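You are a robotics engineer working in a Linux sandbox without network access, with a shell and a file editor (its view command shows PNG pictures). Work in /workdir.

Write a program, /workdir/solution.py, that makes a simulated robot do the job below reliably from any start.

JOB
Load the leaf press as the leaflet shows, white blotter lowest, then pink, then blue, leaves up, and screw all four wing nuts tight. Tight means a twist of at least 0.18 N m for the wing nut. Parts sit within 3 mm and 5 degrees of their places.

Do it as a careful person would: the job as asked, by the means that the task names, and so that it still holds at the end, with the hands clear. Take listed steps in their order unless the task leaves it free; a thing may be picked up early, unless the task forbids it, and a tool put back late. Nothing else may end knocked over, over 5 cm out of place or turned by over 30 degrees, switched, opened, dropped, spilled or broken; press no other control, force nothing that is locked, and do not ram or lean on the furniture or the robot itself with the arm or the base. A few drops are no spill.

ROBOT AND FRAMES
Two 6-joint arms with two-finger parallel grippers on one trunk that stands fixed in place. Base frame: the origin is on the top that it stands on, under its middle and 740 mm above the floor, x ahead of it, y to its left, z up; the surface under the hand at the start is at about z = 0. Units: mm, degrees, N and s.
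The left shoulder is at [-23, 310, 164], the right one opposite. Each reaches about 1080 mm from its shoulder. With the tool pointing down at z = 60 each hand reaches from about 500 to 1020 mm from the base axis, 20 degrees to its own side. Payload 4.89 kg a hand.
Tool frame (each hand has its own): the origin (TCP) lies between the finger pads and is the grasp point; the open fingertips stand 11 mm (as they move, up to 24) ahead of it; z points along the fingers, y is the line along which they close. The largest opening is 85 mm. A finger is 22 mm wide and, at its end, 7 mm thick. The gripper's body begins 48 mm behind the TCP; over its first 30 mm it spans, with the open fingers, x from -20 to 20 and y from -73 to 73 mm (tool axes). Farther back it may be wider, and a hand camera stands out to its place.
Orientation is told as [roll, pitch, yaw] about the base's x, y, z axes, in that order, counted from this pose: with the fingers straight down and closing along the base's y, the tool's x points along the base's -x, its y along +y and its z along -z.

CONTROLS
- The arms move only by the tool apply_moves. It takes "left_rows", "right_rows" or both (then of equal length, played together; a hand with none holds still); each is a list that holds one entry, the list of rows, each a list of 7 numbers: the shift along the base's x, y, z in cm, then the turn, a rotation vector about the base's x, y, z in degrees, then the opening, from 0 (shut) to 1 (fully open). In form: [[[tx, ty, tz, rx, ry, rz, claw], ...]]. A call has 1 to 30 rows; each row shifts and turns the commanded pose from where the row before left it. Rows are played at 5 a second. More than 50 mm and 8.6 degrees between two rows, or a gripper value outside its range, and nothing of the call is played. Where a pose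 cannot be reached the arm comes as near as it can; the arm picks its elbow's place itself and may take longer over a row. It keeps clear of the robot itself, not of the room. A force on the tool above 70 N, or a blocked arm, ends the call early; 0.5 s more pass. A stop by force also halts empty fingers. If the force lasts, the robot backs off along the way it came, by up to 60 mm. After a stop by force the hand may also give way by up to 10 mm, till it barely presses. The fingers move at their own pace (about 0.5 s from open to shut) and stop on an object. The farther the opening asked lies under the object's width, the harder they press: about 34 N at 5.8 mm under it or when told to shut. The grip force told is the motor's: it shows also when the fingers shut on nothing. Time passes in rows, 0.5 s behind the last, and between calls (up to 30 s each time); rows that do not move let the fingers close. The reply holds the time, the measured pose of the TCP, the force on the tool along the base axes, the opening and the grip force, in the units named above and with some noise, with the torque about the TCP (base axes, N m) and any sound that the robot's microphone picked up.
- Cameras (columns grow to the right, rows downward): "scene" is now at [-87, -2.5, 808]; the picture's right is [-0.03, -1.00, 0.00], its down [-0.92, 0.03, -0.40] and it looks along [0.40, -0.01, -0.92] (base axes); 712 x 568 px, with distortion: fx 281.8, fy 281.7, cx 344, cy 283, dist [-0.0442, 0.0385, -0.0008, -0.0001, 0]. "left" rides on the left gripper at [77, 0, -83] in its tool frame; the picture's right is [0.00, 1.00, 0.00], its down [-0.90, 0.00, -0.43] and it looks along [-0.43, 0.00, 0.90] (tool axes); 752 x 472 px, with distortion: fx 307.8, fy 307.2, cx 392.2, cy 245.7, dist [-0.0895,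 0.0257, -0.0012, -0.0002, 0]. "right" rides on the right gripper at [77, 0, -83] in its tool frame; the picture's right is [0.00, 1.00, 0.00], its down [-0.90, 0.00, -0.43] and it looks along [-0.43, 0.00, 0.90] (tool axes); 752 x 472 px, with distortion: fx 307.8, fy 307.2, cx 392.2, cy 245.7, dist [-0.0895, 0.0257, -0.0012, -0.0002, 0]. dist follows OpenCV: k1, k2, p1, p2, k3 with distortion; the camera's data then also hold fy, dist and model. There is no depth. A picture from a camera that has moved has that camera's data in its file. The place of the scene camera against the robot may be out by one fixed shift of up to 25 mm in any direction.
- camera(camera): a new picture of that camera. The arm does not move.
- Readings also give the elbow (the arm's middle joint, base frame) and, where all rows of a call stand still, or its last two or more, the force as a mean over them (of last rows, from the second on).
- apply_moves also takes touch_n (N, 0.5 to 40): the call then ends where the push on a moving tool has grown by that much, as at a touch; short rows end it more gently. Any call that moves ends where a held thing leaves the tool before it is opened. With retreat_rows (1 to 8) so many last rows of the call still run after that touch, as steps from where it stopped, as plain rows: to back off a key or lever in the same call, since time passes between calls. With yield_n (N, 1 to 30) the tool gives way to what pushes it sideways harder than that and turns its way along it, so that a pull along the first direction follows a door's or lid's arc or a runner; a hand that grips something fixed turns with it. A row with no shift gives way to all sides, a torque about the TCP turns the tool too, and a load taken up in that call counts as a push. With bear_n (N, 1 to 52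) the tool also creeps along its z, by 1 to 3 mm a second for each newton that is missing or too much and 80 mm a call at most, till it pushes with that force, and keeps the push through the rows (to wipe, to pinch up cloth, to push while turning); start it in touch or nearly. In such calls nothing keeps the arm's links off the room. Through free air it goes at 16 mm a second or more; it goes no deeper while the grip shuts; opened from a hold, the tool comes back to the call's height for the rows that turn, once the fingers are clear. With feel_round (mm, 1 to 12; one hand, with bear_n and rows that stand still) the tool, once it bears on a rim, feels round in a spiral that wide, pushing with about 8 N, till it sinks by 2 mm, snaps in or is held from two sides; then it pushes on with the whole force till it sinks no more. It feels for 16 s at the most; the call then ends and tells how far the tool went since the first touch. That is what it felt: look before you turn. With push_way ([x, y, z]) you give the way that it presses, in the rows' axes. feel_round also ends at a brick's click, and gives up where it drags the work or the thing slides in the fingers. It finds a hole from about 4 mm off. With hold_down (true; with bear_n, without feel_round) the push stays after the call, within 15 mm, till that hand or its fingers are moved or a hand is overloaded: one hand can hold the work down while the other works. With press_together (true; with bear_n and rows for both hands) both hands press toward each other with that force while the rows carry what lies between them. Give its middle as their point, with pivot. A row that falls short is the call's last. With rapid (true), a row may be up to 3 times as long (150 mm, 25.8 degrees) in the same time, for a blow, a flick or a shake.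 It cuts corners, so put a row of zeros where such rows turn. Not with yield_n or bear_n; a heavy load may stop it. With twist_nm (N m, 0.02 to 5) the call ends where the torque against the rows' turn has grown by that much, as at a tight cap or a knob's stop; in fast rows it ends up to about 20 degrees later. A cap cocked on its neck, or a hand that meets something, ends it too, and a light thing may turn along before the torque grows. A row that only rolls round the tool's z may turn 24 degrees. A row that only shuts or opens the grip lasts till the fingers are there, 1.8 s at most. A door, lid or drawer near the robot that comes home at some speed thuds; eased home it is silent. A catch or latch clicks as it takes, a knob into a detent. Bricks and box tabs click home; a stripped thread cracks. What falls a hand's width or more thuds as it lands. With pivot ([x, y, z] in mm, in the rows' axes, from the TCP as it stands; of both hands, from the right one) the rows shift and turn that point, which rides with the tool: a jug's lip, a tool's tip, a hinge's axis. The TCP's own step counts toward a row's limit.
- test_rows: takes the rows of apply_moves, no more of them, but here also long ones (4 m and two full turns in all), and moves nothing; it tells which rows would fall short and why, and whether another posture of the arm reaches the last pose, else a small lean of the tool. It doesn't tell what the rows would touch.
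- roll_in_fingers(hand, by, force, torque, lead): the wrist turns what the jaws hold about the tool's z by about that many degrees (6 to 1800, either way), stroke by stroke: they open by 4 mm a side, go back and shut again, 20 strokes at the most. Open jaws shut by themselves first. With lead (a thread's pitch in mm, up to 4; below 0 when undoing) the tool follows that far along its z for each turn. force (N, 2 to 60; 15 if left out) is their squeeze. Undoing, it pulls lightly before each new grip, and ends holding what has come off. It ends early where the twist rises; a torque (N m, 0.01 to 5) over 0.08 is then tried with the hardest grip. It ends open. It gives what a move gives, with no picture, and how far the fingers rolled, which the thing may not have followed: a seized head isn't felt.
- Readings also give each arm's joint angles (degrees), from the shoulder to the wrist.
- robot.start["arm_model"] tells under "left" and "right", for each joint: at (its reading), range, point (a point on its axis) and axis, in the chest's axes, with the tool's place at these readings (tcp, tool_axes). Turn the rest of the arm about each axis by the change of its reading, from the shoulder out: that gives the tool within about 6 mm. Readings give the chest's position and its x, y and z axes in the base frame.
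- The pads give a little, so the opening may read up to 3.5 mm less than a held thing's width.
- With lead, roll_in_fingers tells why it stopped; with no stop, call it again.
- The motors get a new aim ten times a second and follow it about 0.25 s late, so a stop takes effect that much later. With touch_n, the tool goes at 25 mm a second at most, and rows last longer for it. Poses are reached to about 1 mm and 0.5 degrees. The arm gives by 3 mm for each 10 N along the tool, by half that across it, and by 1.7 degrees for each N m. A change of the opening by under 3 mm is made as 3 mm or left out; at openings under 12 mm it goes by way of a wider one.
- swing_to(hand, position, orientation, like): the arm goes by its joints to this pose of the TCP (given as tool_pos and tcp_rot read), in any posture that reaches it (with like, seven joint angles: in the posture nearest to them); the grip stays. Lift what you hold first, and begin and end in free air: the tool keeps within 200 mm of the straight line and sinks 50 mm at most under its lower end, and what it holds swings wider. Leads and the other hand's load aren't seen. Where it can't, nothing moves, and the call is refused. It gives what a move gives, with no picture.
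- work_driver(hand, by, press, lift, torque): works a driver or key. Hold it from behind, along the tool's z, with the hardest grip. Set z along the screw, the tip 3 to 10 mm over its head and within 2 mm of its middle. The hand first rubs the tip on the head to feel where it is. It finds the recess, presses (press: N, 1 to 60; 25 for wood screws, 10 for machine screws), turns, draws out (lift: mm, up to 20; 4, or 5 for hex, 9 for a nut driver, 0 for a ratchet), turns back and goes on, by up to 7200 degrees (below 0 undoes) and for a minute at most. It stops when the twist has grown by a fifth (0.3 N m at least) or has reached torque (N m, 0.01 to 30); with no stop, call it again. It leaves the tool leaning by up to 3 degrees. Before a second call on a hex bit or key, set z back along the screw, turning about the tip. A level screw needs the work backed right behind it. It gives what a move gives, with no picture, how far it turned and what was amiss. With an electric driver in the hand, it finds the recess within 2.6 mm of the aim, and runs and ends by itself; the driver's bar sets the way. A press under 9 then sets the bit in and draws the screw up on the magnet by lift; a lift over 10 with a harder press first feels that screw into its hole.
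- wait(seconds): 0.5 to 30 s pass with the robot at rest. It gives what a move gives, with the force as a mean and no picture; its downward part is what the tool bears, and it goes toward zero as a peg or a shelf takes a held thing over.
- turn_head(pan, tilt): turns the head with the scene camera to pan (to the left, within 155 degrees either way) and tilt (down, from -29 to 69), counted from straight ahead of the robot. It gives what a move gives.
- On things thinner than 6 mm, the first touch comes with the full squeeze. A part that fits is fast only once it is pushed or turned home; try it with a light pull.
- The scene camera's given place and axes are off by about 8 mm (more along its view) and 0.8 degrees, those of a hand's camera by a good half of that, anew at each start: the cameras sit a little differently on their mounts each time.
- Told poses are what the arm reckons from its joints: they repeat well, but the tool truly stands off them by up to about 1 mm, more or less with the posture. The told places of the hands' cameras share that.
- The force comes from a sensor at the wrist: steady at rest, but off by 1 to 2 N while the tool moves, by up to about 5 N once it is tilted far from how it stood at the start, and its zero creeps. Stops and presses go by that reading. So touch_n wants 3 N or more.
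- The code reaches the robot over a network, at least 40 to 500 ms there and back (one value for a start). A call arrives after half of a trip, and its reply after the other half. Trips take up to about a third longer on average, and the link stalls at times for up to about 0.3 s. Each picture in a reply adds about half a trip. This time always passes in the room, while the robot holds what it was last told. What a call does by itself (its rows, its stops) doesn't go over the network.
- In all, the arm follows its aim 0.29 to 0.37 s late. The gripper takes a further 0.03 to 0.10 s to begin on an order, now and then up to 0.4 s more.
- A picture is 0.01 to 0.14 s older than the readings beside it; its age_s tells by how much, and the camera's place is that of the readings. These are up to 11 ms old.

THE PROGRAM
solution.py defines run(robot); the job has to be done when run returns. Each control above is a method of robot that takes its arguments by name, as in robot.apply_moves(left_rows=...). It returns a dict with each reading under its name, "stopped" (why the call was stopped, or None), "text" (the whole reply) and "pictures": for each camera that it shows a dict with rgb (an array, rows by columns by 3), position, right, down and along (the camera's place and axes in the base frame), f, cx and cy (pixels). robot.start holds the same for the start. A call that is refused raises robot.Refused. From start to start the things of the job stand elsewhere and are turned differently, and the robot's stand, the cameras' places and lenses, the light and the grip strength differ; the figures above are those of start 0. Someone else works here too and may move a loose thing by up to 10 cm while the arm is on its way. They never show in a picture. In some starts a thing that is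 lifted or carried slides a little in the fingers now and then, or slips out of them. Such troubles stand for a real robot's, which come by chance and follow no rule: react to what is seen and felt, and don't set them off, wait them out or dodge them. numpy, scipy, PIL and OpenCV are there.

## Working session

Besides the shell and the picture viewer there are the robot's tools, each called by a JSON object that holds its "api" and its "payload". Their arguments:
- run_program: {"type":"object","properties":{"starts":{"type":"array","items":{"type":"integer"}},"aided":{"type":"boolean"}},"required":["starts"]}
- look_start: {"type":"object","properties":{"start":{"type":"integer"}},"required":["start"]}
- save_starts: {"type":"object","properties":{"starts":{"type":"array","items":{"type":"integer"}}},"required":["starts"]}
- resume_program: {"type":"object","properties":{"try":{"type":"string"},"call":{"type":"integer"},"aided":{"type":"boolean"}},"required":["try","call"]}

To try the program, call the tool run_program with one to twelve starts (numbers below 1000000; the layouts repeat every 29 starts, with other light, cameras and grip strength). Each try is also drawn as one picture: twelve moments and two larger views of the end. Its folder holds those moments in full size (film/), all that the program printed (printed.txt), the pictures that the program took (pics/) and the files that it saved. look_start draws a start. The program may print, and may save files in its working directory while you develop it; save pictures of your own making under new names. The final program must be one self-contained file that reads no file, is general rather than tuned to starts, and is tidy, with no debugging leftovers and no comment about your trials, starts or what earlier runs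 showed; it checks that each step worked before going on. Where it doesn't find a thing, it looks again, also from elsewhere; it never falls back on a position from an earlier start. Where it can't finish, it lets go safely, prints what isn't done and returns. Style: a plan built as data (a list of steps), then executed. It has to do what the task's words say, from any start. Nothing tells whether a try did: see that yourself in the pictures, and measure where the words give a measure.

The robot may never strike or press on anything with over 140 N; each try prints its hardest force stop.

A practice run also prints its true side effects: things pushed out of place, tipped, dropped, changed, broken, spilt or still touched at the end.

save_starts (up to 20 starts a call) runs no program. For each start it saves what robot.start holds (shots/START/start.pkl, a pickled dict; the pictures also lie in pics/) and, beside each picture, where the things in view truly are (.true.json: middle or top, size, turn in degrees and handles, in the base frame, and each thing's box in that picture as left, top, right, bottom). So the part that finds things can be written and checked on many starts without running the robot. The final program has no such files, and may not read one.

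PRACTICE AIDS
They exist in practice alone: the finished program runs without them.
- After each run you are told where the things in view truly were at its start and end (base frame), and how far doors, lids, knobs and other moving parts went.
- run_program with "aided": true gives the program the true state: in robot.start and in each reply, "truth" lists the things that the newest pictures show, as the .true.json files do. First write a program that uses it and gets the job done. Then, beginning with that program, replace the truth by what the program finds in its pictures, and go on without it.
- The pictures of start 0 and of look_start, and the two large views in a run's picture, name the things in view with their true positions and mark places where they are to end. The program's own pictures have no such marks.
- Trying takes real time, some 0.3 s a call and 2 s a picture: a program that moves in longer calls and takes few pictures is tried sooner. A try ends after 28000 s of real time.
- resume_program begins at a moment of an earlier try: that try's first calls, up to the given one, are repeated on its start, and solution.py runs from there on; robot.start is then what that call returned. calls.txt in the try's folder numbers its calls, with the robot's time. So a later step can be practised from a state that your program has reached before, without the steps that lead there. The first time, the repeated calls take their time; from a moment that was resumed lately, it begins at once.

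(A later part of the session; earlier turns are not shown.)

```bash
cd /workdir && ls && ls dev src && cat dev/rw.py && cat dev/build.sh && wc -l src/* && ls runs | tail -8
```

```text
__pycache__
dev
pics
runs
shots
solution.py
src
start0
view
dev:
build.sh
cal.py
cal_left.pkl
cal_right.pkl
cs.py
d8.pkl
drop.py
e1.py
e2.py
e3.py
e4.py
e5.py
e6.py
fin.py
final.py
fitcol.py
guard.py
guard2.py
hset.py
kin0.py
last.py
layouts.pkl
ld.sh
lg.sh
lib.py
mini.py
mk_truth.py
n1.py
n2.py
nut_test.py
off.py
ov.py
ov2.py
plan_test.py
pr.py
py
r1.py
r2.py
r3.py
res.sh
rw.py
shorts.txt
sub.py
trace.py
tri.py
truth.pkl
viz.py
wset.py
x1.py
x2.py
x3.py
x4.py
x5.py

src:
00_head.py
10_arm.py
20_motion.py
30_parts.py
40_vision.py
50_bench.py
55_planner.py
60_looking.py
70_skills.py
80_plan.py
ATTEMPTS=10
def run(robot):
    w=restore(Tap(robot),'/workdir/runs/x44/s20.pkl')
    w.bench.missed[NUT]=np.array([59,-540,10.])
    for a in w.rig.arms: a.parking=None; a.asked=a.opening
    try:
        w.recover()
        for i in (20,21):
            log('STEP',i)
            if not w.persist(replace(PLAN[i],skill=Worker.place)): print('GAVE UP',i); break
        w.persist(Worker.recover); save(w,'end')
    except Exception: crashed(w)
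#!/bin/bash
cd /workdir; cat src/*.py "$@" > solution.py; cat src/*.py > dev/lib.py; python3 -m py_compile solution.py
   110 src/00_head.py
   199 src/10_arm.py
   252 src/20_motion.py
   229 src/30_parts.py
   437 src/40_vision.py
   158 src/50_bench.py
   293 src/55_planner.py
   296 src/60_looking.py
   498 src/70_skills.py
    57 src/80_plan.py
  2529 total
073_start50
074_start47
075_start47
076_start44
076_start45
078_start44
079_start44
x44
```

```bash
cd /workdir && diff -ru /tmp/src_075 src | head -400
```

```text
diff -ru /tmp/src_075/55_planner.py src/55_planner.py
--- /tmp/src_075/55_planner.py	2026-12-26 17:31:43.287074892 +0000
+++ src/55_planner.py	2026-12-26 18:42:09.146003607 +0000
@@ -4,6 +4,7 @@
 LEANS = (0, 10, -10, 18, -18, 25, -25, 32, -32, 40, -40, 50, -50, 58, -58)
 RELEASE_OPENING = 8.0   # by which the fingers open to let go
 CLEAR_OF_WINGS = 43.0   # the opening with which the fingers pass round a nut
+FOOT_ZONES = (95, 125, 125)     # so far round the mast's foot and the arms', a hand has little room
 
 
 @dataclass
@@ -189,17 +190,24 @@
         lying = flat(*part.pose[:3, 3], yaw_of(part.pose)) if part.kind.large else part.pose
         upright = [(shift(z=-middle[2, 3]) @ middle, size) for middle, size in boxes]
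 
+        def to_feet(places):
+            return (np.linalg.norm(places[:, None, :2] - self.rig.feet[:, :2], axis=-1) - FOOT_ZONES).min()
+
         def room_at(places):
-            to_feet = np.linalg.norm(places[:, None, :2] - self.rig.feet[:, :2], axis=-1) - (95, 125, 125)
-            return min(box_distance(places * (1, 1, 0), upright).min(), to_feet.min(), 60)
+            return min(box_distance(places * (1, 1, 0), upright).min(), to_feet(places), 60)
+
+        def is_free(way):
+            """Nothing is in the way, and it leads neither towards a foot nearby nor towards the table's edge."""
+            return (np.all(bench.floor(points + way, boxes) < limits)
+                    and to_feet(points + way) > min(to_feet(points), 10) - 2
+                    and min(60, points[:, 0].min() - 1) < (points + way)[:, 0].min())
         least = min(room_at(points) + 5, 10)
         found = []
         for heading, whim in zip(circle(10.0, 0, 16), self.chance.normal(0, 4, 16)):
-            for way in itertools.takewhile(lambda way: np.all(bench.floor(points + way, boxes) < limits),
-                                           np.outer(range(1, 13), heading)):
+            for way in itertools.takewhile(is_free, np.outer(range(1, 13), heading)):
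                 ends = apply(shift(*way) @ lying, part.kind.bearings())
                 floor, room, length = bench.floor(ends, boxes), room_at(ends), np.linalg.norm(way)
-                if length > 25 and room >= least and 60 < ends[:, 0].min() and ends[:, 0].max() < LEAFLET_FOOT - 30:
+                if length > 25 and room >= least and ends[:, 0].max() < LEAFLET_FOOT - 30:
                     pose = shift(*way[:2], (floor - ends[:, 2]).max()) @ lying
                     found.append((room - 2 * np.ptp(floor) - 0.1 * length + whim, way, pose))
         return [entry[1:] for entry in sorted(found, key=lambda entry: -entry[0])]
@@ -228,14 +236,30 @@
             starts.append((abs(lean), shift(*start) @ pose @ shift(*-corner)))
         return starts, way + (behind - 10) * ahead
 
-    def freeing(self, part, seats, strokes):
-        """For a part that no fingers get round: a hand, its pose, and the shift by which it frees the part."""
+    def pulls(self, part, way):
+        """Poses (cost, pose) of fingers that reach low round a part near a foot, and the shift along a way."""
+        offsets = (part.middle() - self.rig.feet) * (1, 1, 0)
+        rooms = np.linalg.norm(offsets, axis=1) - FOOT_ZONES
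+        outward, starts = unit(offsets[rooms.argmin()]), []
+        for swing, lean in itertools.product((0, 15, -15, 30, -30, 45, -45), (61, 52)):
+            nearest = 0.6 * (61 - lean) + 0.35 * abs(swing) + self.chance.uniform(-31, -28)
+            short = max(nearest - rooms.min(), -4)      # of the part's middle
+            pose = pointing(np.degrees(np.arctan2(outward[1], outward[0])) + swing, lean)
+            corner = np.array([-np.sign(pose[2, 0]) * FINGER_WIDTH / 2, 0, tip_reach(10)])
+            pose = shift(*part.middle()[:2]) @ shift(*short * outward) @ pose @ shift(*-corner)
+            floor = self.bench.floor(apply(pose, fingertips(max(part.kind.size) + 10)), []).max()
+            if short < 12 and rooms.min() < 15:
+                starts.append((10 * short + abs(swing) / 3 + lean / 4 + 8 * floor, shift(z=floor + 1.5) @ pose))
+        return starts, way
+
+    def freeing(self, part, seats, strokes, opening):
+        """For a part that no hand can take: a hand, its pose, and the shift by which it frees the part."""
         boxes, known, tried, fallback = self.bench.boxes(part), {}, Counter(), None
 
         def cost(arm, pose):
             key = arm.name, pose.round(1).tobytes()
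             if key not in known:
-                known[key] = self.room_cost(arm, [shift(z=3) @ pose], 0, boxes)
+                known[key] = self.room_cost(arm, [shift(z=3) @ pose], opening, boxes)
             return known[key]
         for way, end in self.clear_ways(part, boxes):
             heading = tuple(unit(way).round(2))
@@ -246,7 +270,7 @@
             ranked = sorted(((more + cost(arm, pose), arm, pose) for more, pose in starts for arm in self.rig.arms),
                             key=lambda entry: entry[0])
             clear = ((arm, pose, way) for total, arm, pose in ranked[:8] if total < np.inf and self.room_cost(
-                arm, [shift(z=3) @ step for step in straight(pose, shift(*way) @ pose, 20)], 0, boxes) < np.inf)
+                arm, [shift(z=3) @ step for step in straight(pose, shift(*way) @ pose, 20)], opening, boxes) < np.inf)
             stroke = next(clear, None)
             if stroke and self.next_move(Part(part.kind, end), seats, 1, boxes=boxes):
                 return stroke
diff -ru /tmp/src_075/70_skills.py src/70_skills.py
--- /tmp/src_075/70_skills.py	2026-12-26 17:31:43.287323008 +0000
+++ src/70_skills.py	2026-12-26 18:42:09.146384224 +0000
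@@ -118,22 +118,27 @@
         return None
 
     def drag_free(self, step, parts):
-        """Shove or drag one of the parts into the open with the shut fingers; tells whether that could be tried."""
+        """Pull, shove or drag one of the parts into the open; tells whether that could be tried."""
         rig, planner = self.rig, self.planner
-        for part, pressing in itertools.product(parts, (False, True)):
+        for part, strokes in itertools.product(parts, (planner.pulls, planner.shoves, planner.drags)):
+            pressing = strokes == planner.drags
+            opening = max(part.kind.size) + 12 if strokes == planner.pulls else 0
             if not part.strayed and part.stands() or not pressing and part.kind not in (NUT, STOP):
                 continue
-            while stroke := planner.freeing(part, step.seats(), planner.drags if pressing else planner.shoves):
+            while stroke := planner.freeing(part, step.seats(), strokes, opening):
                 arm, pose, way = stroke
-                log('DRAG' if pressing else 'SHOVE', desc(part.kind, part.pose), arm.name, way, 180 - tilt_of(pose))
-                if self.gets_to(arm, [pose, shift(*way) @ pose], 0):
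+                log(strokes.__name__.upper(), desc(part.kind, part.pose), arm.name, way, 180 - tilt_of(pose), pose[:3, 3])
+                if self.gets_to(arm, [pose, shift(*way) @ pose], opening):
                     self.bench.lose(part)
                     self.shaken, self.fumbles = True, 0
                     with self.trying(arm, pose):
-                        rig.cross(arm, rig.raised(pose, 20), 0, 1)
+                        rig.cross(arm, rig.raised(pose, 20), opening, 1)
                         self.lower(arm, pose[2, 3] - 8 * pressing, 2, TOUCH, rig.upward(pose))
+                    self.grip(arm, 0)
+                    log('closed', arm.opening, arm.squeeze, arm.force, arm.pose[:3, 3] - pose[:3, 3])
                     rig.play(arm, [arm.pose] * 3 + straight(arm.pose, shift(*way) @ arm.pose, 5),
                              touch_n=3 * DRAG_PUSH, **({"bear_n": DRAG_PUSH} if pressing else {}))
+                    self.grip(arm, opening)
                     self.rise(arm, 20, upward=rig.upward(arm.pose))
                     return True
         return False
```

```bash
cd /workdir && cat src/70_skills.py
```

```text
# ------------------------------------------------------------------------------------ skills

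ATTEMPTS = 24           # at one step of the plan
TOUCH, DRAG_PUSH, FIRM = 3.5, 6.0, 12.0     # N
GIVE = 0.35             # mm by which the arm gives way to each N that it bears down with
SEARCH = [(0, 0), (0, 0), *circle(1.0, 0, 6)[[0, 3, 1, 4, 2, 5], :2], *circle(1.9, 0, 6)[[0, 3, 1, 4, 2, 5], 1::-1]]
NUT_SEAT = 58.0         # the height of the washers' tops
CHAMFER = 1.2           # how far a part sinks past a rim on which it then catches


@dataclass(frozen=True)
class Turning:
    """How a nut is turned.  The push keeps the light press from spinning on the table."""
    push: float             # N
    twist: float            # N m; the stroke ends at this
    pace: float             # degrees in a row
    angle: float            # of a stroke


RUNNING, TIGHTENING = Turning(10.0, 0.14, 15.0, 180.0), Turning(28.0, 0.42, 3.0, 84.0)


class Worker:
    """Carries out the steps of the plan."""

    def __init__(self, robot, wanted):
        self.rig, self.bench = Rig(robot), Bench()
        self.planner, self.scout = Planner(self.rig, self.bench), Scout(self.rig, self.bench)
        self.wanted = wanted        # how many parts there are of each kind
        self.overview = []          # pictures of the whole table
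        self.shaken = False         # something has happened that may have shifted the press
        self.fumbles = 0            # tries at a grasp since the last one that worked

    def lower(self, arm, height, step, touch, upward=Z):
        """Lower the tool to a height in short rows, unless it meets something; tells how much is left."""
        goal = shift(*upward * (height - arm.pose[2, 3])) @ arm.pose
        stopped = self.rig.play(arm, straight(arm.pose, goal, step), rest=1, touch_n=touch)
        if stopped: log('touch', (arm.pose[:3, 3] - goal[:3, 3]).round(2), arm.force)
        if not stopped and gap(arm.pose, goal)[0] > 2.5:
            why_short(self.rig, arm, goal)
            raise OutOfReach(f"the {arm.name} hand fell short")
        return arm.pose[2, 3] - height

    def rise(self, arm, height, step=5.0, upward=Z):
        self.rig.follow(arm, straight(arm.pose, shift(*upward * height) @ arm.pose, step), rest=0)

    def grip(self, arm, opening):
        return self.rig.play(arm, [], opening, rest=1)

    @contextmanager
    def trying(self, arm, pose):
        """If what is done meanwhile fails, the planner is to keep the hand from that pose."""
        try:
            yield
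        except Trouble:
            if not arm.has_lost():
                self.planner.refused.append((arm, pose))
            raise

    # -- getting to know the table

    def find_press(self):
        self.overview = self.scout.sweep(*next(self.scout.sweeps))
        self.scout.find_press(self.overview)

    def calibrate_cameras(self):
        """Find where each hand's camera truly sits, from views of the press base and from its height as felt."""
        scout = self.scout
        for arm in sorted(self.rig.arms, key=lambda arm: arm.parking is not None):
            if not arm.calibrated:
                sightings = scout.sight_press(arm)
                scout.calibrate(arm, sightings, BASE_TOP, 1.0)
                height = self.feel_press(arm)
                scout.calibrate(arm, sightings, *((BASE_TOP, 0.5) if height is None else (height, 0.02)))
                arm.calibrated = True
                log('eye', arm.name, *[v.round(2) for v in between(np.eye(4), arm.eye)], desc(BASE, self.bench.press.pose))

    def find_parts(self):
        for picture in self.overview:
            self.bench.chart(picture)
        self.scout.take_stock(self.overview, self.wanted)
        sideways = [part.middle()[1] for part in self.bench.loose]
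        self.bench.limits = (-60, min(sideways) - 170), (LEAFLET_FOOT, max(sideways) + 170)
        log('found', {kind.name: self.bench.count(kind) - n for kind, n in self.wanted.items() if self.bench.count(kind) != n})

    def feel_press(self, arm):
        """The height of the press base's top as the fingertips feel it, or None if the hand has no room there."""
        opening, boxes = 12.0, self.bench.boxes()
        places = (0, 0), (0, 34), (0, -34), (84, 26), (84, -26), (-84, 26), (-84, -26)
        poses = [self.bench.press.pose @ shift(x, y, BASE_TOP + 3 + tip_reach(opening)) @ pointing(yaw)
                 for x, y in places for yaw in (0, 180)]
        costs = [self.planner.room_cost(arm, [shift(z=2) @ pose], opening, boxes, SAFE_GUARD) for pose in poses]
        if min(costs) == np.inf:
            return None
        pose = poses[np.argmin(np.ceil(np.divide(costs, 10)))]
        with self.trying(arm, pose):
            self.rig.travel(arm, shift(z=12) @ pose, opening)
        if self.lower(arm, pose[2, 3], 5, 4) > 1.5 or self.lower(arm, pose[2, 3] - 8, 0.6, 4) < 1.5:
            raise Trouble("the press base is not at the height that the pictures show")
        height = arm.pose[2, 3] - tip_reach(arm.opening)
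        log('felt', height, arm.force, arm.opening)
        self.rise(arm, 10)
        return height

    # -- taking a part

    def choose(self, step, parts):
        """The first of these parts that a hand can take, and its next move; or None."""
        for _ in range(1 + bool(self.planner.refused)):
            for part in parts:
                while move := self.planner.next_move(part, step.seats()):
                    log('move', desc(part.kind, part.pose), move.hold.arm.name, move.hold.lean, move.hold.grounded, move.stops, part.kind.grips.index(move.hold.grip))
                    if self.gets_to(move.hold.arm, [part.pose @ move.hold.tool], move.hold.opening):
                        return part, move
                    log('vetoed')
            self.planner.refused.clear()
        return None

    def drag_free(self, step, parts):
        """Pull, shove or drag one of the parts into the open; tells whether that could be tried."""
        rig, planner = self.rig, self.planner
        for part, strokes in itertools.product(parts, (planner.pulls, planner.shoves, planner.drags)):
            pressing = strokes == planner.drags
            opening = max(part.kind.size) + 12 if strokes == planner.pulls else 0
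            if not part.strayed and part.stands() or not pressing and part.kind not in (NUT, STOP):
                continue
            while stroke := planner.freeing(part, step.seats(), strokes, opening):
                arm, pose, way = stroke
                log(strokes.__name__.upper(), desc(part.kind, part.pose), arm.name, way, 180 - tilt_of(pose), pose[:3, 3])
                if self.gets_to(arm, [pose, shift(*way) @ pose], opening):
                    self.bench.lose(part)
                    self.shaken, self.fumbles = True, 0
                    with self.trying(arm, pose):
                        rig.cross(arm, rig.raised(pose, 20), opening, 1)
                        self.lower(arm, pose[2, 3] - 8 * pressing, 2, TOUCH, rig.upward(pose))
                    self.grip(arm, 0)
                    log('closed', arm.opening, arm.squeeze, arm.force, arm.pose[:3, 3] - pose[:3, 3])
                    rig.play(arm, [arm.pose] * 3 + straight(arm.pose, shift(*way) @ arm.pose, 5),
                             touch_n=3 * DRAG_PUSH, **({"bear_n": DRAG_PUSH} if pressing else {}))
                    self.grip(arm, opening)
                    self.rise(arm, 20, upward=rig.upward(arm.pose))
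                    return True
        return False

    def next_to_take(self, step):
        """A part for the step and its next move, or None if one had to be dragged free.  Strays go first."""
        parts = self.bench.at_hand(step.kind)
        if self.fumbles > 2 and step.kind in (NUT, STOP) and self.drag_free(step, parts[:1]):
            return None
        for group in ([part for part in parts if part.strayed], [part for part in parts if not part.strayed]):
            choice = self.choose(step, group) if group else None
            if choice or self.drag_free(step, group):
                return choice
        for part in parts:
            self.bench.lose(part)
        raise Trouble(f"no {step.kind.name} was found that a hand can take")

    def gets_to(self, arm, poses, opening):
        """Make room for a hand, and ask the robot whether it can get to each of these poses."""
        with suppress(OutOfReach), self.trying(arm, poses[0]):
            self.rig.make_room(arm, poses, opening)
            if abs(opening - arm.asked) > 2:    # the robot judges by the fingers as they stand
                self.rig.lift(arm)
                self.grip(arm, opening)
            for pose in poses:
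                self.rig.way(arm, pose, opening)
            return True
        return False

    def measured(self, part, hold, pictures):
        """Measure the part in the pictures; gives the hold for where it really lies, if there is one."""
        result = self.scout.refit(part, pictures)
        log('seen', len(pictures), desc(part.kind, result.pose), 'q %.2f s %.2f c %.2f' % (result.quality, result.shown, result.colour))
        if result.trust(0.5) < 0.55 and (result.quality < 0.85 or result.shown < 0.7):  # the light may hide its colour
            self.bench.lose(part)
            raise Trouble(f"the {part.kind.name} is not where it was")
        part.pose = result.pose
        return self.planner.shaped(part, hold, self.bench.boxes(part), lenience=1.0)

    def approach(self, part, move, seats):
        """Bring the open hand over a part, looking at it on the way and from there; gives the move as it then is."""
        hold, arm, scout = move.hold, move.hold.arm, self.scout
        opening, pose = hold.opening, part.pose @ hold.tool
        picture = (scout.aside(arm, pose, part, opening, ((60, 60), (0, 70)))
                   or next(scout.views(arm, part.middle(), 200), None))
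        if picture is None:
            raise OutOfReach(f"the {arm.name} camera has no view of the {part.kind.name}")
        if better := self.measured(part, hold, [picture]):
            pose = part.pose @ better.tool
        tips = apply(pose, fingertips(opening))[:, 2].min()
        self.rig.travel(arm, self.rig.raised(pose, max(part.outline()[:, 2].max() + 12, 30) - tips), opening)
        hold = self.measured(part, hold, [picture, scout.snap(arm)])
        return hold and self.planner.next_move(part, seats, move.stops, [hold])

    def pinch(self, arm, opening, least):
        """Close the fingers to an opening, and farther if they do not press firmly there and may yet hold something."""
        for asked in np.maximum(opening - np.array([0, 3, 6, 9]), 0):
            slipped = self.grip(arm, asked)
            if arm.squeeze > FIRM and not slipped or asked == 0 or arm.opening < least:
                break
            log('weak', arm.opening, arm.squeeze)

    def pick(self, part, hold):
        arm, width, pose = hold.arm, hold.width, part.pose @ hold.tool
        upward = self.rig.upward(pose)
        self.rig.settle(arm, self.rig.raised(pose, arm.pose[2, 3] - pose[2, 3]))
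        if self.lower(arm, pose[2, 3] + 2 * hold.grounded, 4, 5, upward) > 2:
            raise Trouble(f"the fingers met something beside the {part.kind.name}")
        if hold.grounded:
            self.rig.play(arm, straight(arm.pose, shift(z=pose[2, 3] - 1.7 - arm.pose[2, 3]) @ arm.pose, 1), touch_n=20)
        self.shaken |= hold.grip.rough
        least = width - 4 if part.kind is WASHER else 1.2       # any farther, the fingers would stand it on edge
        self.pinch(arm, width - part.kind.pinch, least)
        log('gripped', arm.opening, arm.squeeze, arm.force, (arm.pose[:3, 3] - pose[:3, 3]).round(2), hold.grounded)
        if arm.squeeze < FIRM / 2 or not least < arm.opening < (hold.opening - 4 if hold.grip.rough else width + 1.5):
            self.grip(arm, hold.opening)
            self.bench.lose(part)
            raise Trouble(f"the fingers did not close on the {part.kind.name}")
        self.fumbles, grip = 0, hold.grip
        if part.kind is NUT and grip.axis[2]:       # one finger may have got between the wings
            grip = replace(grip, point=(0, 0, arm.opening / 2))
        arm.held = Part(part.kind, centred(inverse(arm.pose) @ part.pose, grip), min(arm.opening, width), arm.pose)
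        self.bench.loose.remove(part)
        self.rise(arm, 16, 4, upward)

    # -- putting it down

    def let_go(self, arm):
        part, arm.held = arm.held, None
        self.grip(arm, part.width + RELEASE_OPENING)
        closing = arm.pose[:3, 1]
        away = unit(Z - closing[2] * closing) * (12 + 50 * abs(closing[2]))     # a finger may be under the part
        self.rig.follow(arm, straight(arm.pose, shift(*away) @ arm.pose, 4), rest=0)

    def release_pose(self, arm, target):
        """Where the hand can let go of what it holds, as that sits in it now, to leave it at a target."""
        part, boxes = arm.held, self.bench.boxes()
        pose = target @ inverse(part.pose)
        drop = self.planner.release(part.width, pose, boxes)
        if drop > 10 or self.planner.room_cost(arm, [shift(z=drop + 2) @ pose], part.width + 2, boxes) == np.inf:
            raise OutOfReach(f"the {part.kind.name} cannot be put there as it sits in the hand")
        return shift(z=drop or -1.5) @ pose

    def set_down(self, arm, target):
        rig, part = self.rig, arm.held
        rig.travel(arm, shift(z=16) @ self.release_pose(arm, target))
        self.scout.measure_held(arm, self.scout.snap(arm))
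        pose = self.release_pose(arm, target)
        rig.settle(arm, shift(z=16) @ pose)
        height = pose[2, 3]
        if self.lower(arm, height, 1.2, 4) > 4:
            self.lower(arm, height, 0.8, 6)
        self.bench.loose.append(Part(part.kind, part.kind.settled(target), strayed=True))
        self.let_go(arm)

    def line_up(self, arm, seat, offset):
        """Bring the held part over its seat, a little above its first rim; gives the tool's pose at the seat."""
        rig, bench, scout, part = self.rig, self.bench, self.scout, arm.held

        def goal():
            return shift(*offset) @ bench.press.pose @ seat @ inverse(part.pose)

        def look():
            side = 108 if part.kind.size[1] > 40 else 60
            return scout.aside(arm, goal(), bench.press, arm.asked, ((0, side), (40, side), (-30, side)))
        picture = look()
        if picture is not None and not scout.measure_press([picture], part):
            scout.find_press_again()
            picture = look()
        if picture is None:
            raise OutOfReach(f"the {arm.name} camera has no view of the press")
        scout.measure_held(arm, picture)
        self.release_pose(arm, bench.press.pose @ seat)
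        over = shift(z=part.kind.rims[0] + 9 - seat[2, 3])
        rig.travel(arm, over @ goal())
        second = scout.snap(arm)
        scout.measure_held(arm, second, refine=part.kind is NUT)
        scout.measure_press([picture, second], part)
        self.release_pose(arm, bench.press.pose @ seat)
        rig.settle(arm, over @ goal())
        if part.kind.size[0] < 20:
            rig.trim(arm, goal(), part.pose[:3, 3])
        log('lined', *between(over @ goal() @ part.pose, arm.pose @ part.pose))
        return goal()

    def sink(self, arm, seat, pose):
        """Lower the held part past its rims, slowly there, and to its seat; tells whether it got there."""
        part, level = arm.held, pose[2, 3] - seat[2, 3]
        drop = self.planner.release(part.width, pose, self.bench.boxes())
        touches = [TOUCH] + [max(TOUCH, arm.squeeze / 5)] * 2 * part.kind.snug
        for rim in [rim for rim in part.kind.rims if rim > seat[2, 3] + drop + 3]:
            if (self.lower(arm, level + rim + 4, 3, TOUCH) > 1.6
                    or all(self.lower(arm, level + rim - 3.5, 0.6, touch) > 1.6 for touch in touches)):
                break
            if part.kind is not STOP and self.scout.measure_held(arm, self.scout.snap(arm), refine=False):
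                return False
        else:
            self.lower(arm, pose[2, 3] + (drop or -3), 1.2, touches[-1])
        left = arm.pose[2, 3] - pose[2, 3] - drop
        log('sunk', '%.1f drop %.1f' % (left, drop))
        higher = level + part.kind.rims[0] - arm.pose[2, 3]
        if not part.kind.large and left > part.kind.slack and abs(higher) < 7:
            ray = part.pose[:3, 3] - CAMERA_PLACE if part.sighted else Z    # the touch tells where on this line it is
            part.pose = shift(*ray * (higher - np.clip(higher, -0.3, CHAMFER)) / (arm.pose[2, :3] @ ray)) @ part.pose
        return left <= part.kind.slack

    def insert(self, arm, seat):
        kind = arm.held.kind
        for offset in SEARCH:
            pose = self.line_up(arm, seat, offset)
            if self.sink(arm, seat, pose):
                self.let_go(arm)
                self.rise(arm, 40, 20)
                return
            self.rise(arm, pose[2, 3] + kind.rims[0] + 6 - seat[2, 3] - arm.pose[2, 3])
        raise Trouble(f"the {kind.name} does not go in")

    def inspect(self, arm, kind, seat):
        """Look whether a part that was let go sits in its seat; if it does not seem to, look where else it is."""
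        bench, part = self.bench, Part(kind, self.bench.press.pose @ seat)
        result = fit([self.scout.snap(arm)], kind.look(seat), part.pose, (2, 2, 3, 2, 2, 2))
        log('placed', desc(kind, inverse(bench.press.pose) @ result.pose), 'q %.2f s %.2f c %.2f' % (result.quality, result.shown, result.colour))
        if result.trust() < 0.55 or not sits(kind, result.pose, part.pose):
            if self.scout.search_round(kind, part.middle()):
                return
        bench.built.append(Part(kind, seat))

    def adopt(self, step):
        """Count a loose part that has come to lie in the step's seat as built in."""
        bench = self.bench
        for part, seat in itertools.product(bench.of_kind(step.kind), step.seats()):
            if sits(step.kind, part.pose, bench.press.pose @ seat):
                bench.loose.remove(part)
                bench.built.append(Part(step.kind, seat))
                log('adopted')
                return

    def place(self, step):
        """Bring a part of the step's kind into its seat, by way of the table where one grasp cannot do it."""
        bench, kind = self.bench, step.kind
        for _ in range(8):
            if not step.is_built(bench) and (kind in bench.missed or not bench.of_kind(kind)):
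                self.scout.search(kind, bench.missed.pop(kind, None))
            if self.shaken:
                self.shaken = False
                self.scout.find_press_again()
            if not step.is_built(bench):
                self.adopt(step)
            if step.is_built(bench):
                return
            if not (choice := self.next_to_take(step)):
                continue
            part, move = choice
            arm = move.hold.arm
            self.fumbles += 1
            with self.trying(arm, part.pose @ move.hold.tool):
                move = self.approach(part, move, step.seats())
                if not move:
                    log('reconsider')
                    continue
                self.pick(part, move.hold)
            with self.trying(arm, (np.eye(4) if move.stops else bench.press.pose) @ move.target @ move.hold.carrying):
                (self.set_down if move.stops else self.insert)(arm, move.target)
            if not move.stops:
                self.inspect(arm, kind, move.target)
        raise Trouble(f"the {kind.name} does not stay in its seat")

    # -- the nuts

    def look_at_nut(self, arm, nut):
        """Measure the press and a nut on it; a nut that is gone from its stud is struck off."""
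        bench, scout = self.bench, self.scout
        picture = scout.snap(arm)
        if not scout.measure_press([picture]):
            scout.find_press_again()
        elif scout.measure_nut(nut, picture, 0.5):
            return
        views = scout.views(arm, apply(bench.press.pose, nut.middle()), 170, 3)
        if not any(scout.measure_nut(nut, view, 0.1) for view in views):
            bench.built.remove(nut)
            bench.lose(nut.moved(bench.press.pose))
            raise Trouble("the wing nut is not on its stud")

    def go_to_nut(self, nut, angle, higher=0.0):
        """Bring an open hand round the wings of a nut; gives the hand, its pose and the angle that it can turn."""
        arm, pose, angle = self.planner.stroke(nut, angle)
        if max(np.divide(gap(arm.pose, pose), (22, 20))) > 1 or abs(arm.asked - CLEAR_OF_WINGS) > 1:
            with self.trying(arm, pose):
                self.rig.travel(arm, shift(z=higher) @ pose, CLEAR_OF_WINGS)
        return arm, pose, angle

    def stroke(self, nut, turning, look):
        """Pinch a nut's wings and turn it, bearing down; tells how far it went before it resisted, or None."""
        rig = self.rig
        if look:
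            self.look_at_nut(self.go_to_nut(nut, turning.angle, 16)[0], nut)
        arm, pose, angle = self.go_to_nut(nut, turning.angle)
        rig.settle(arm, pose)
        self.grip(arm, 0)
        if abs(arm.opening - WING_THICKNESS) > 1.8:
            self.grip(arm, CLEAR_OF_WINGS)
            raise Trouble("the fingers did not find the wings of the nut")
        for push in np.arange(turning.push, 0, -10)[::-1]:      # in stages, as it would overshoot
            rig.play(arm, [], rest=2, bear_n=float(push))
        before = arm.joints[5]
        stopped = rig.play(arm, rolled(arm.pose, angle, turning.pace), rest=1,
                           bear_n=turning.push, twist_nm=turning.twist)
        turned = abs(arm.joints[5] - before)
        log('stroke', '%.0f/%.0f' % (turned, angle), 'tip %.1f' % (arm.pose[2, 3] - tip_reach(arm.opening) - self.bench.press.pose[2, 3]), arm.opening, arm.force, Tap.last[arm.name + '_wrist_torque'][2], bool(stopped), Tap.last.get('sound') or '')
        nut.pose = shift(z=-PITCH * turned / 360) @ nut.pose @ turn(-Z * turned)
        if arm.force[2] > 2:
            rig.play(arm, [shift(z=GIVE * arm.force[2]) @ arm.pose])
        self.grip(arm, CLEAR_OF_WINGS)
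        if stopped and "torque" in stopped:
            return turned
        if turned > 170:
            rig.follow(arm, rolled(arm.pose, -turned))
        return None

    def run_down(self, step):
        """Put a nut on its stud and turn it until it meets the washer."""
        self.place(step)
        nut = self.bench.built_at(NUT, step.place)
        resisted = None
        for count in range(30):
            resisted = self.stroke(nut, RUNNING, look=count % 4 == 0 or resisted is not None)
            if resisted is not None and nut.pose[2, 3] < NUT_SEAT + 1.5:
                return
        raise Trouble("the wing nut does not run down")

    def tighten(self, step):
        """Turn a nut that has been run down until a fresh stroke hardly moves it."""
        nut = self.bench.built_at(NUT, step.place)
        if nut is None:
            self.run_down(step)
            nut = self.bench.built_at(NUT, step.place)
        for _ in range(8):
            resisted = self.stroke(nut, TIGHTENING, look=True)
            if resisted is not None and resisted < 30:
                return
        raise Trouble("the wing nut does not come tight")

    # -- when something has gone wrong

    def put_aside(self, arm):
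        """Set what the hand holds down again, on the bare table or where it came from, leaning as it was taken."""
        bench, part = self.bench, arm.held.moved(arm.held.origin)
        points, middle = part.outline(), part.middle()
        back = shift(z=(bench.floor(points, bench.boxes()) - points[:, 2]).max()) @ part.pose
        level = inverse(flat(*middle[:2], points[:, 2].min(), yaw_of(part.pose))) @ part.pose
        targets = [pose @ level for spot in bench.clear_spots(part.kind, middle)
                   for pose in sorted(spot, key=lambda pose: gap(pose @ level, part.pose)[1])]
        for target in [back, *targets] if part.kind.large else [*targets, back]:
            with suppress(OutOfReach):
                return self.set_down(arm, target)
        with suppress(OutOfReach):
            self.rig.travel(arm, shift(z=20) @ arm.held.origin)
        with suppress(OutOfReach):
            self.lower(arm, arm.pose[2, 3] - arm.held.moved(arm.pose).outline()[:, 2].min(), 1.2, TOUCH)
        bench.lose(arm.held.moved(arm.pose))
        self.let_go(arm)

    def recover(self):
        """Get the hands empty and clear of the table."""
        self.shaken = bool(self.bench.built)
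        for arm in self.rig.arms:
            if arm.has_lost():
                self.bench.lose(arm.held.moved(arm.pose))
                arm.held = None
            self.rig.disengage(arm)
        for arm in self.rig.arms:
            if arm.held:
                self.put_aside(arm)

    def withdraw(self):
        for arm in self.rig.arms:
            self.rig.park(arm, arm.parking or PARK_PANS[0])

    def persist(self, action):
        """Do something, and after a mishap try it again; tells whether it was done."""
        for attempt in range(ATTEMPTS):
            try:
                if attempt:
                    self.recover()
                action(self)
                return True
            except (Trouble, self.rig.robot.Refused) as trouble:
                print(f"Trying again: {trouble}")
                log('TROUBLE', trouble)
        return False


def sits(kind, pose, seat):
    """Whether a part that is seen in a pose is in its seat."""
    off = inverse(seat) @ pose
    return (np.hypot(*(off @ kind.middle)[:2, 3]) < 3 and abs(off[2, 3]) < 4 and tilt_of(off) < (4 if kind.large else 9)
            and (kind.round or abs(yaw_of(off)) < (16 if kind is NUT else 4)))
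```

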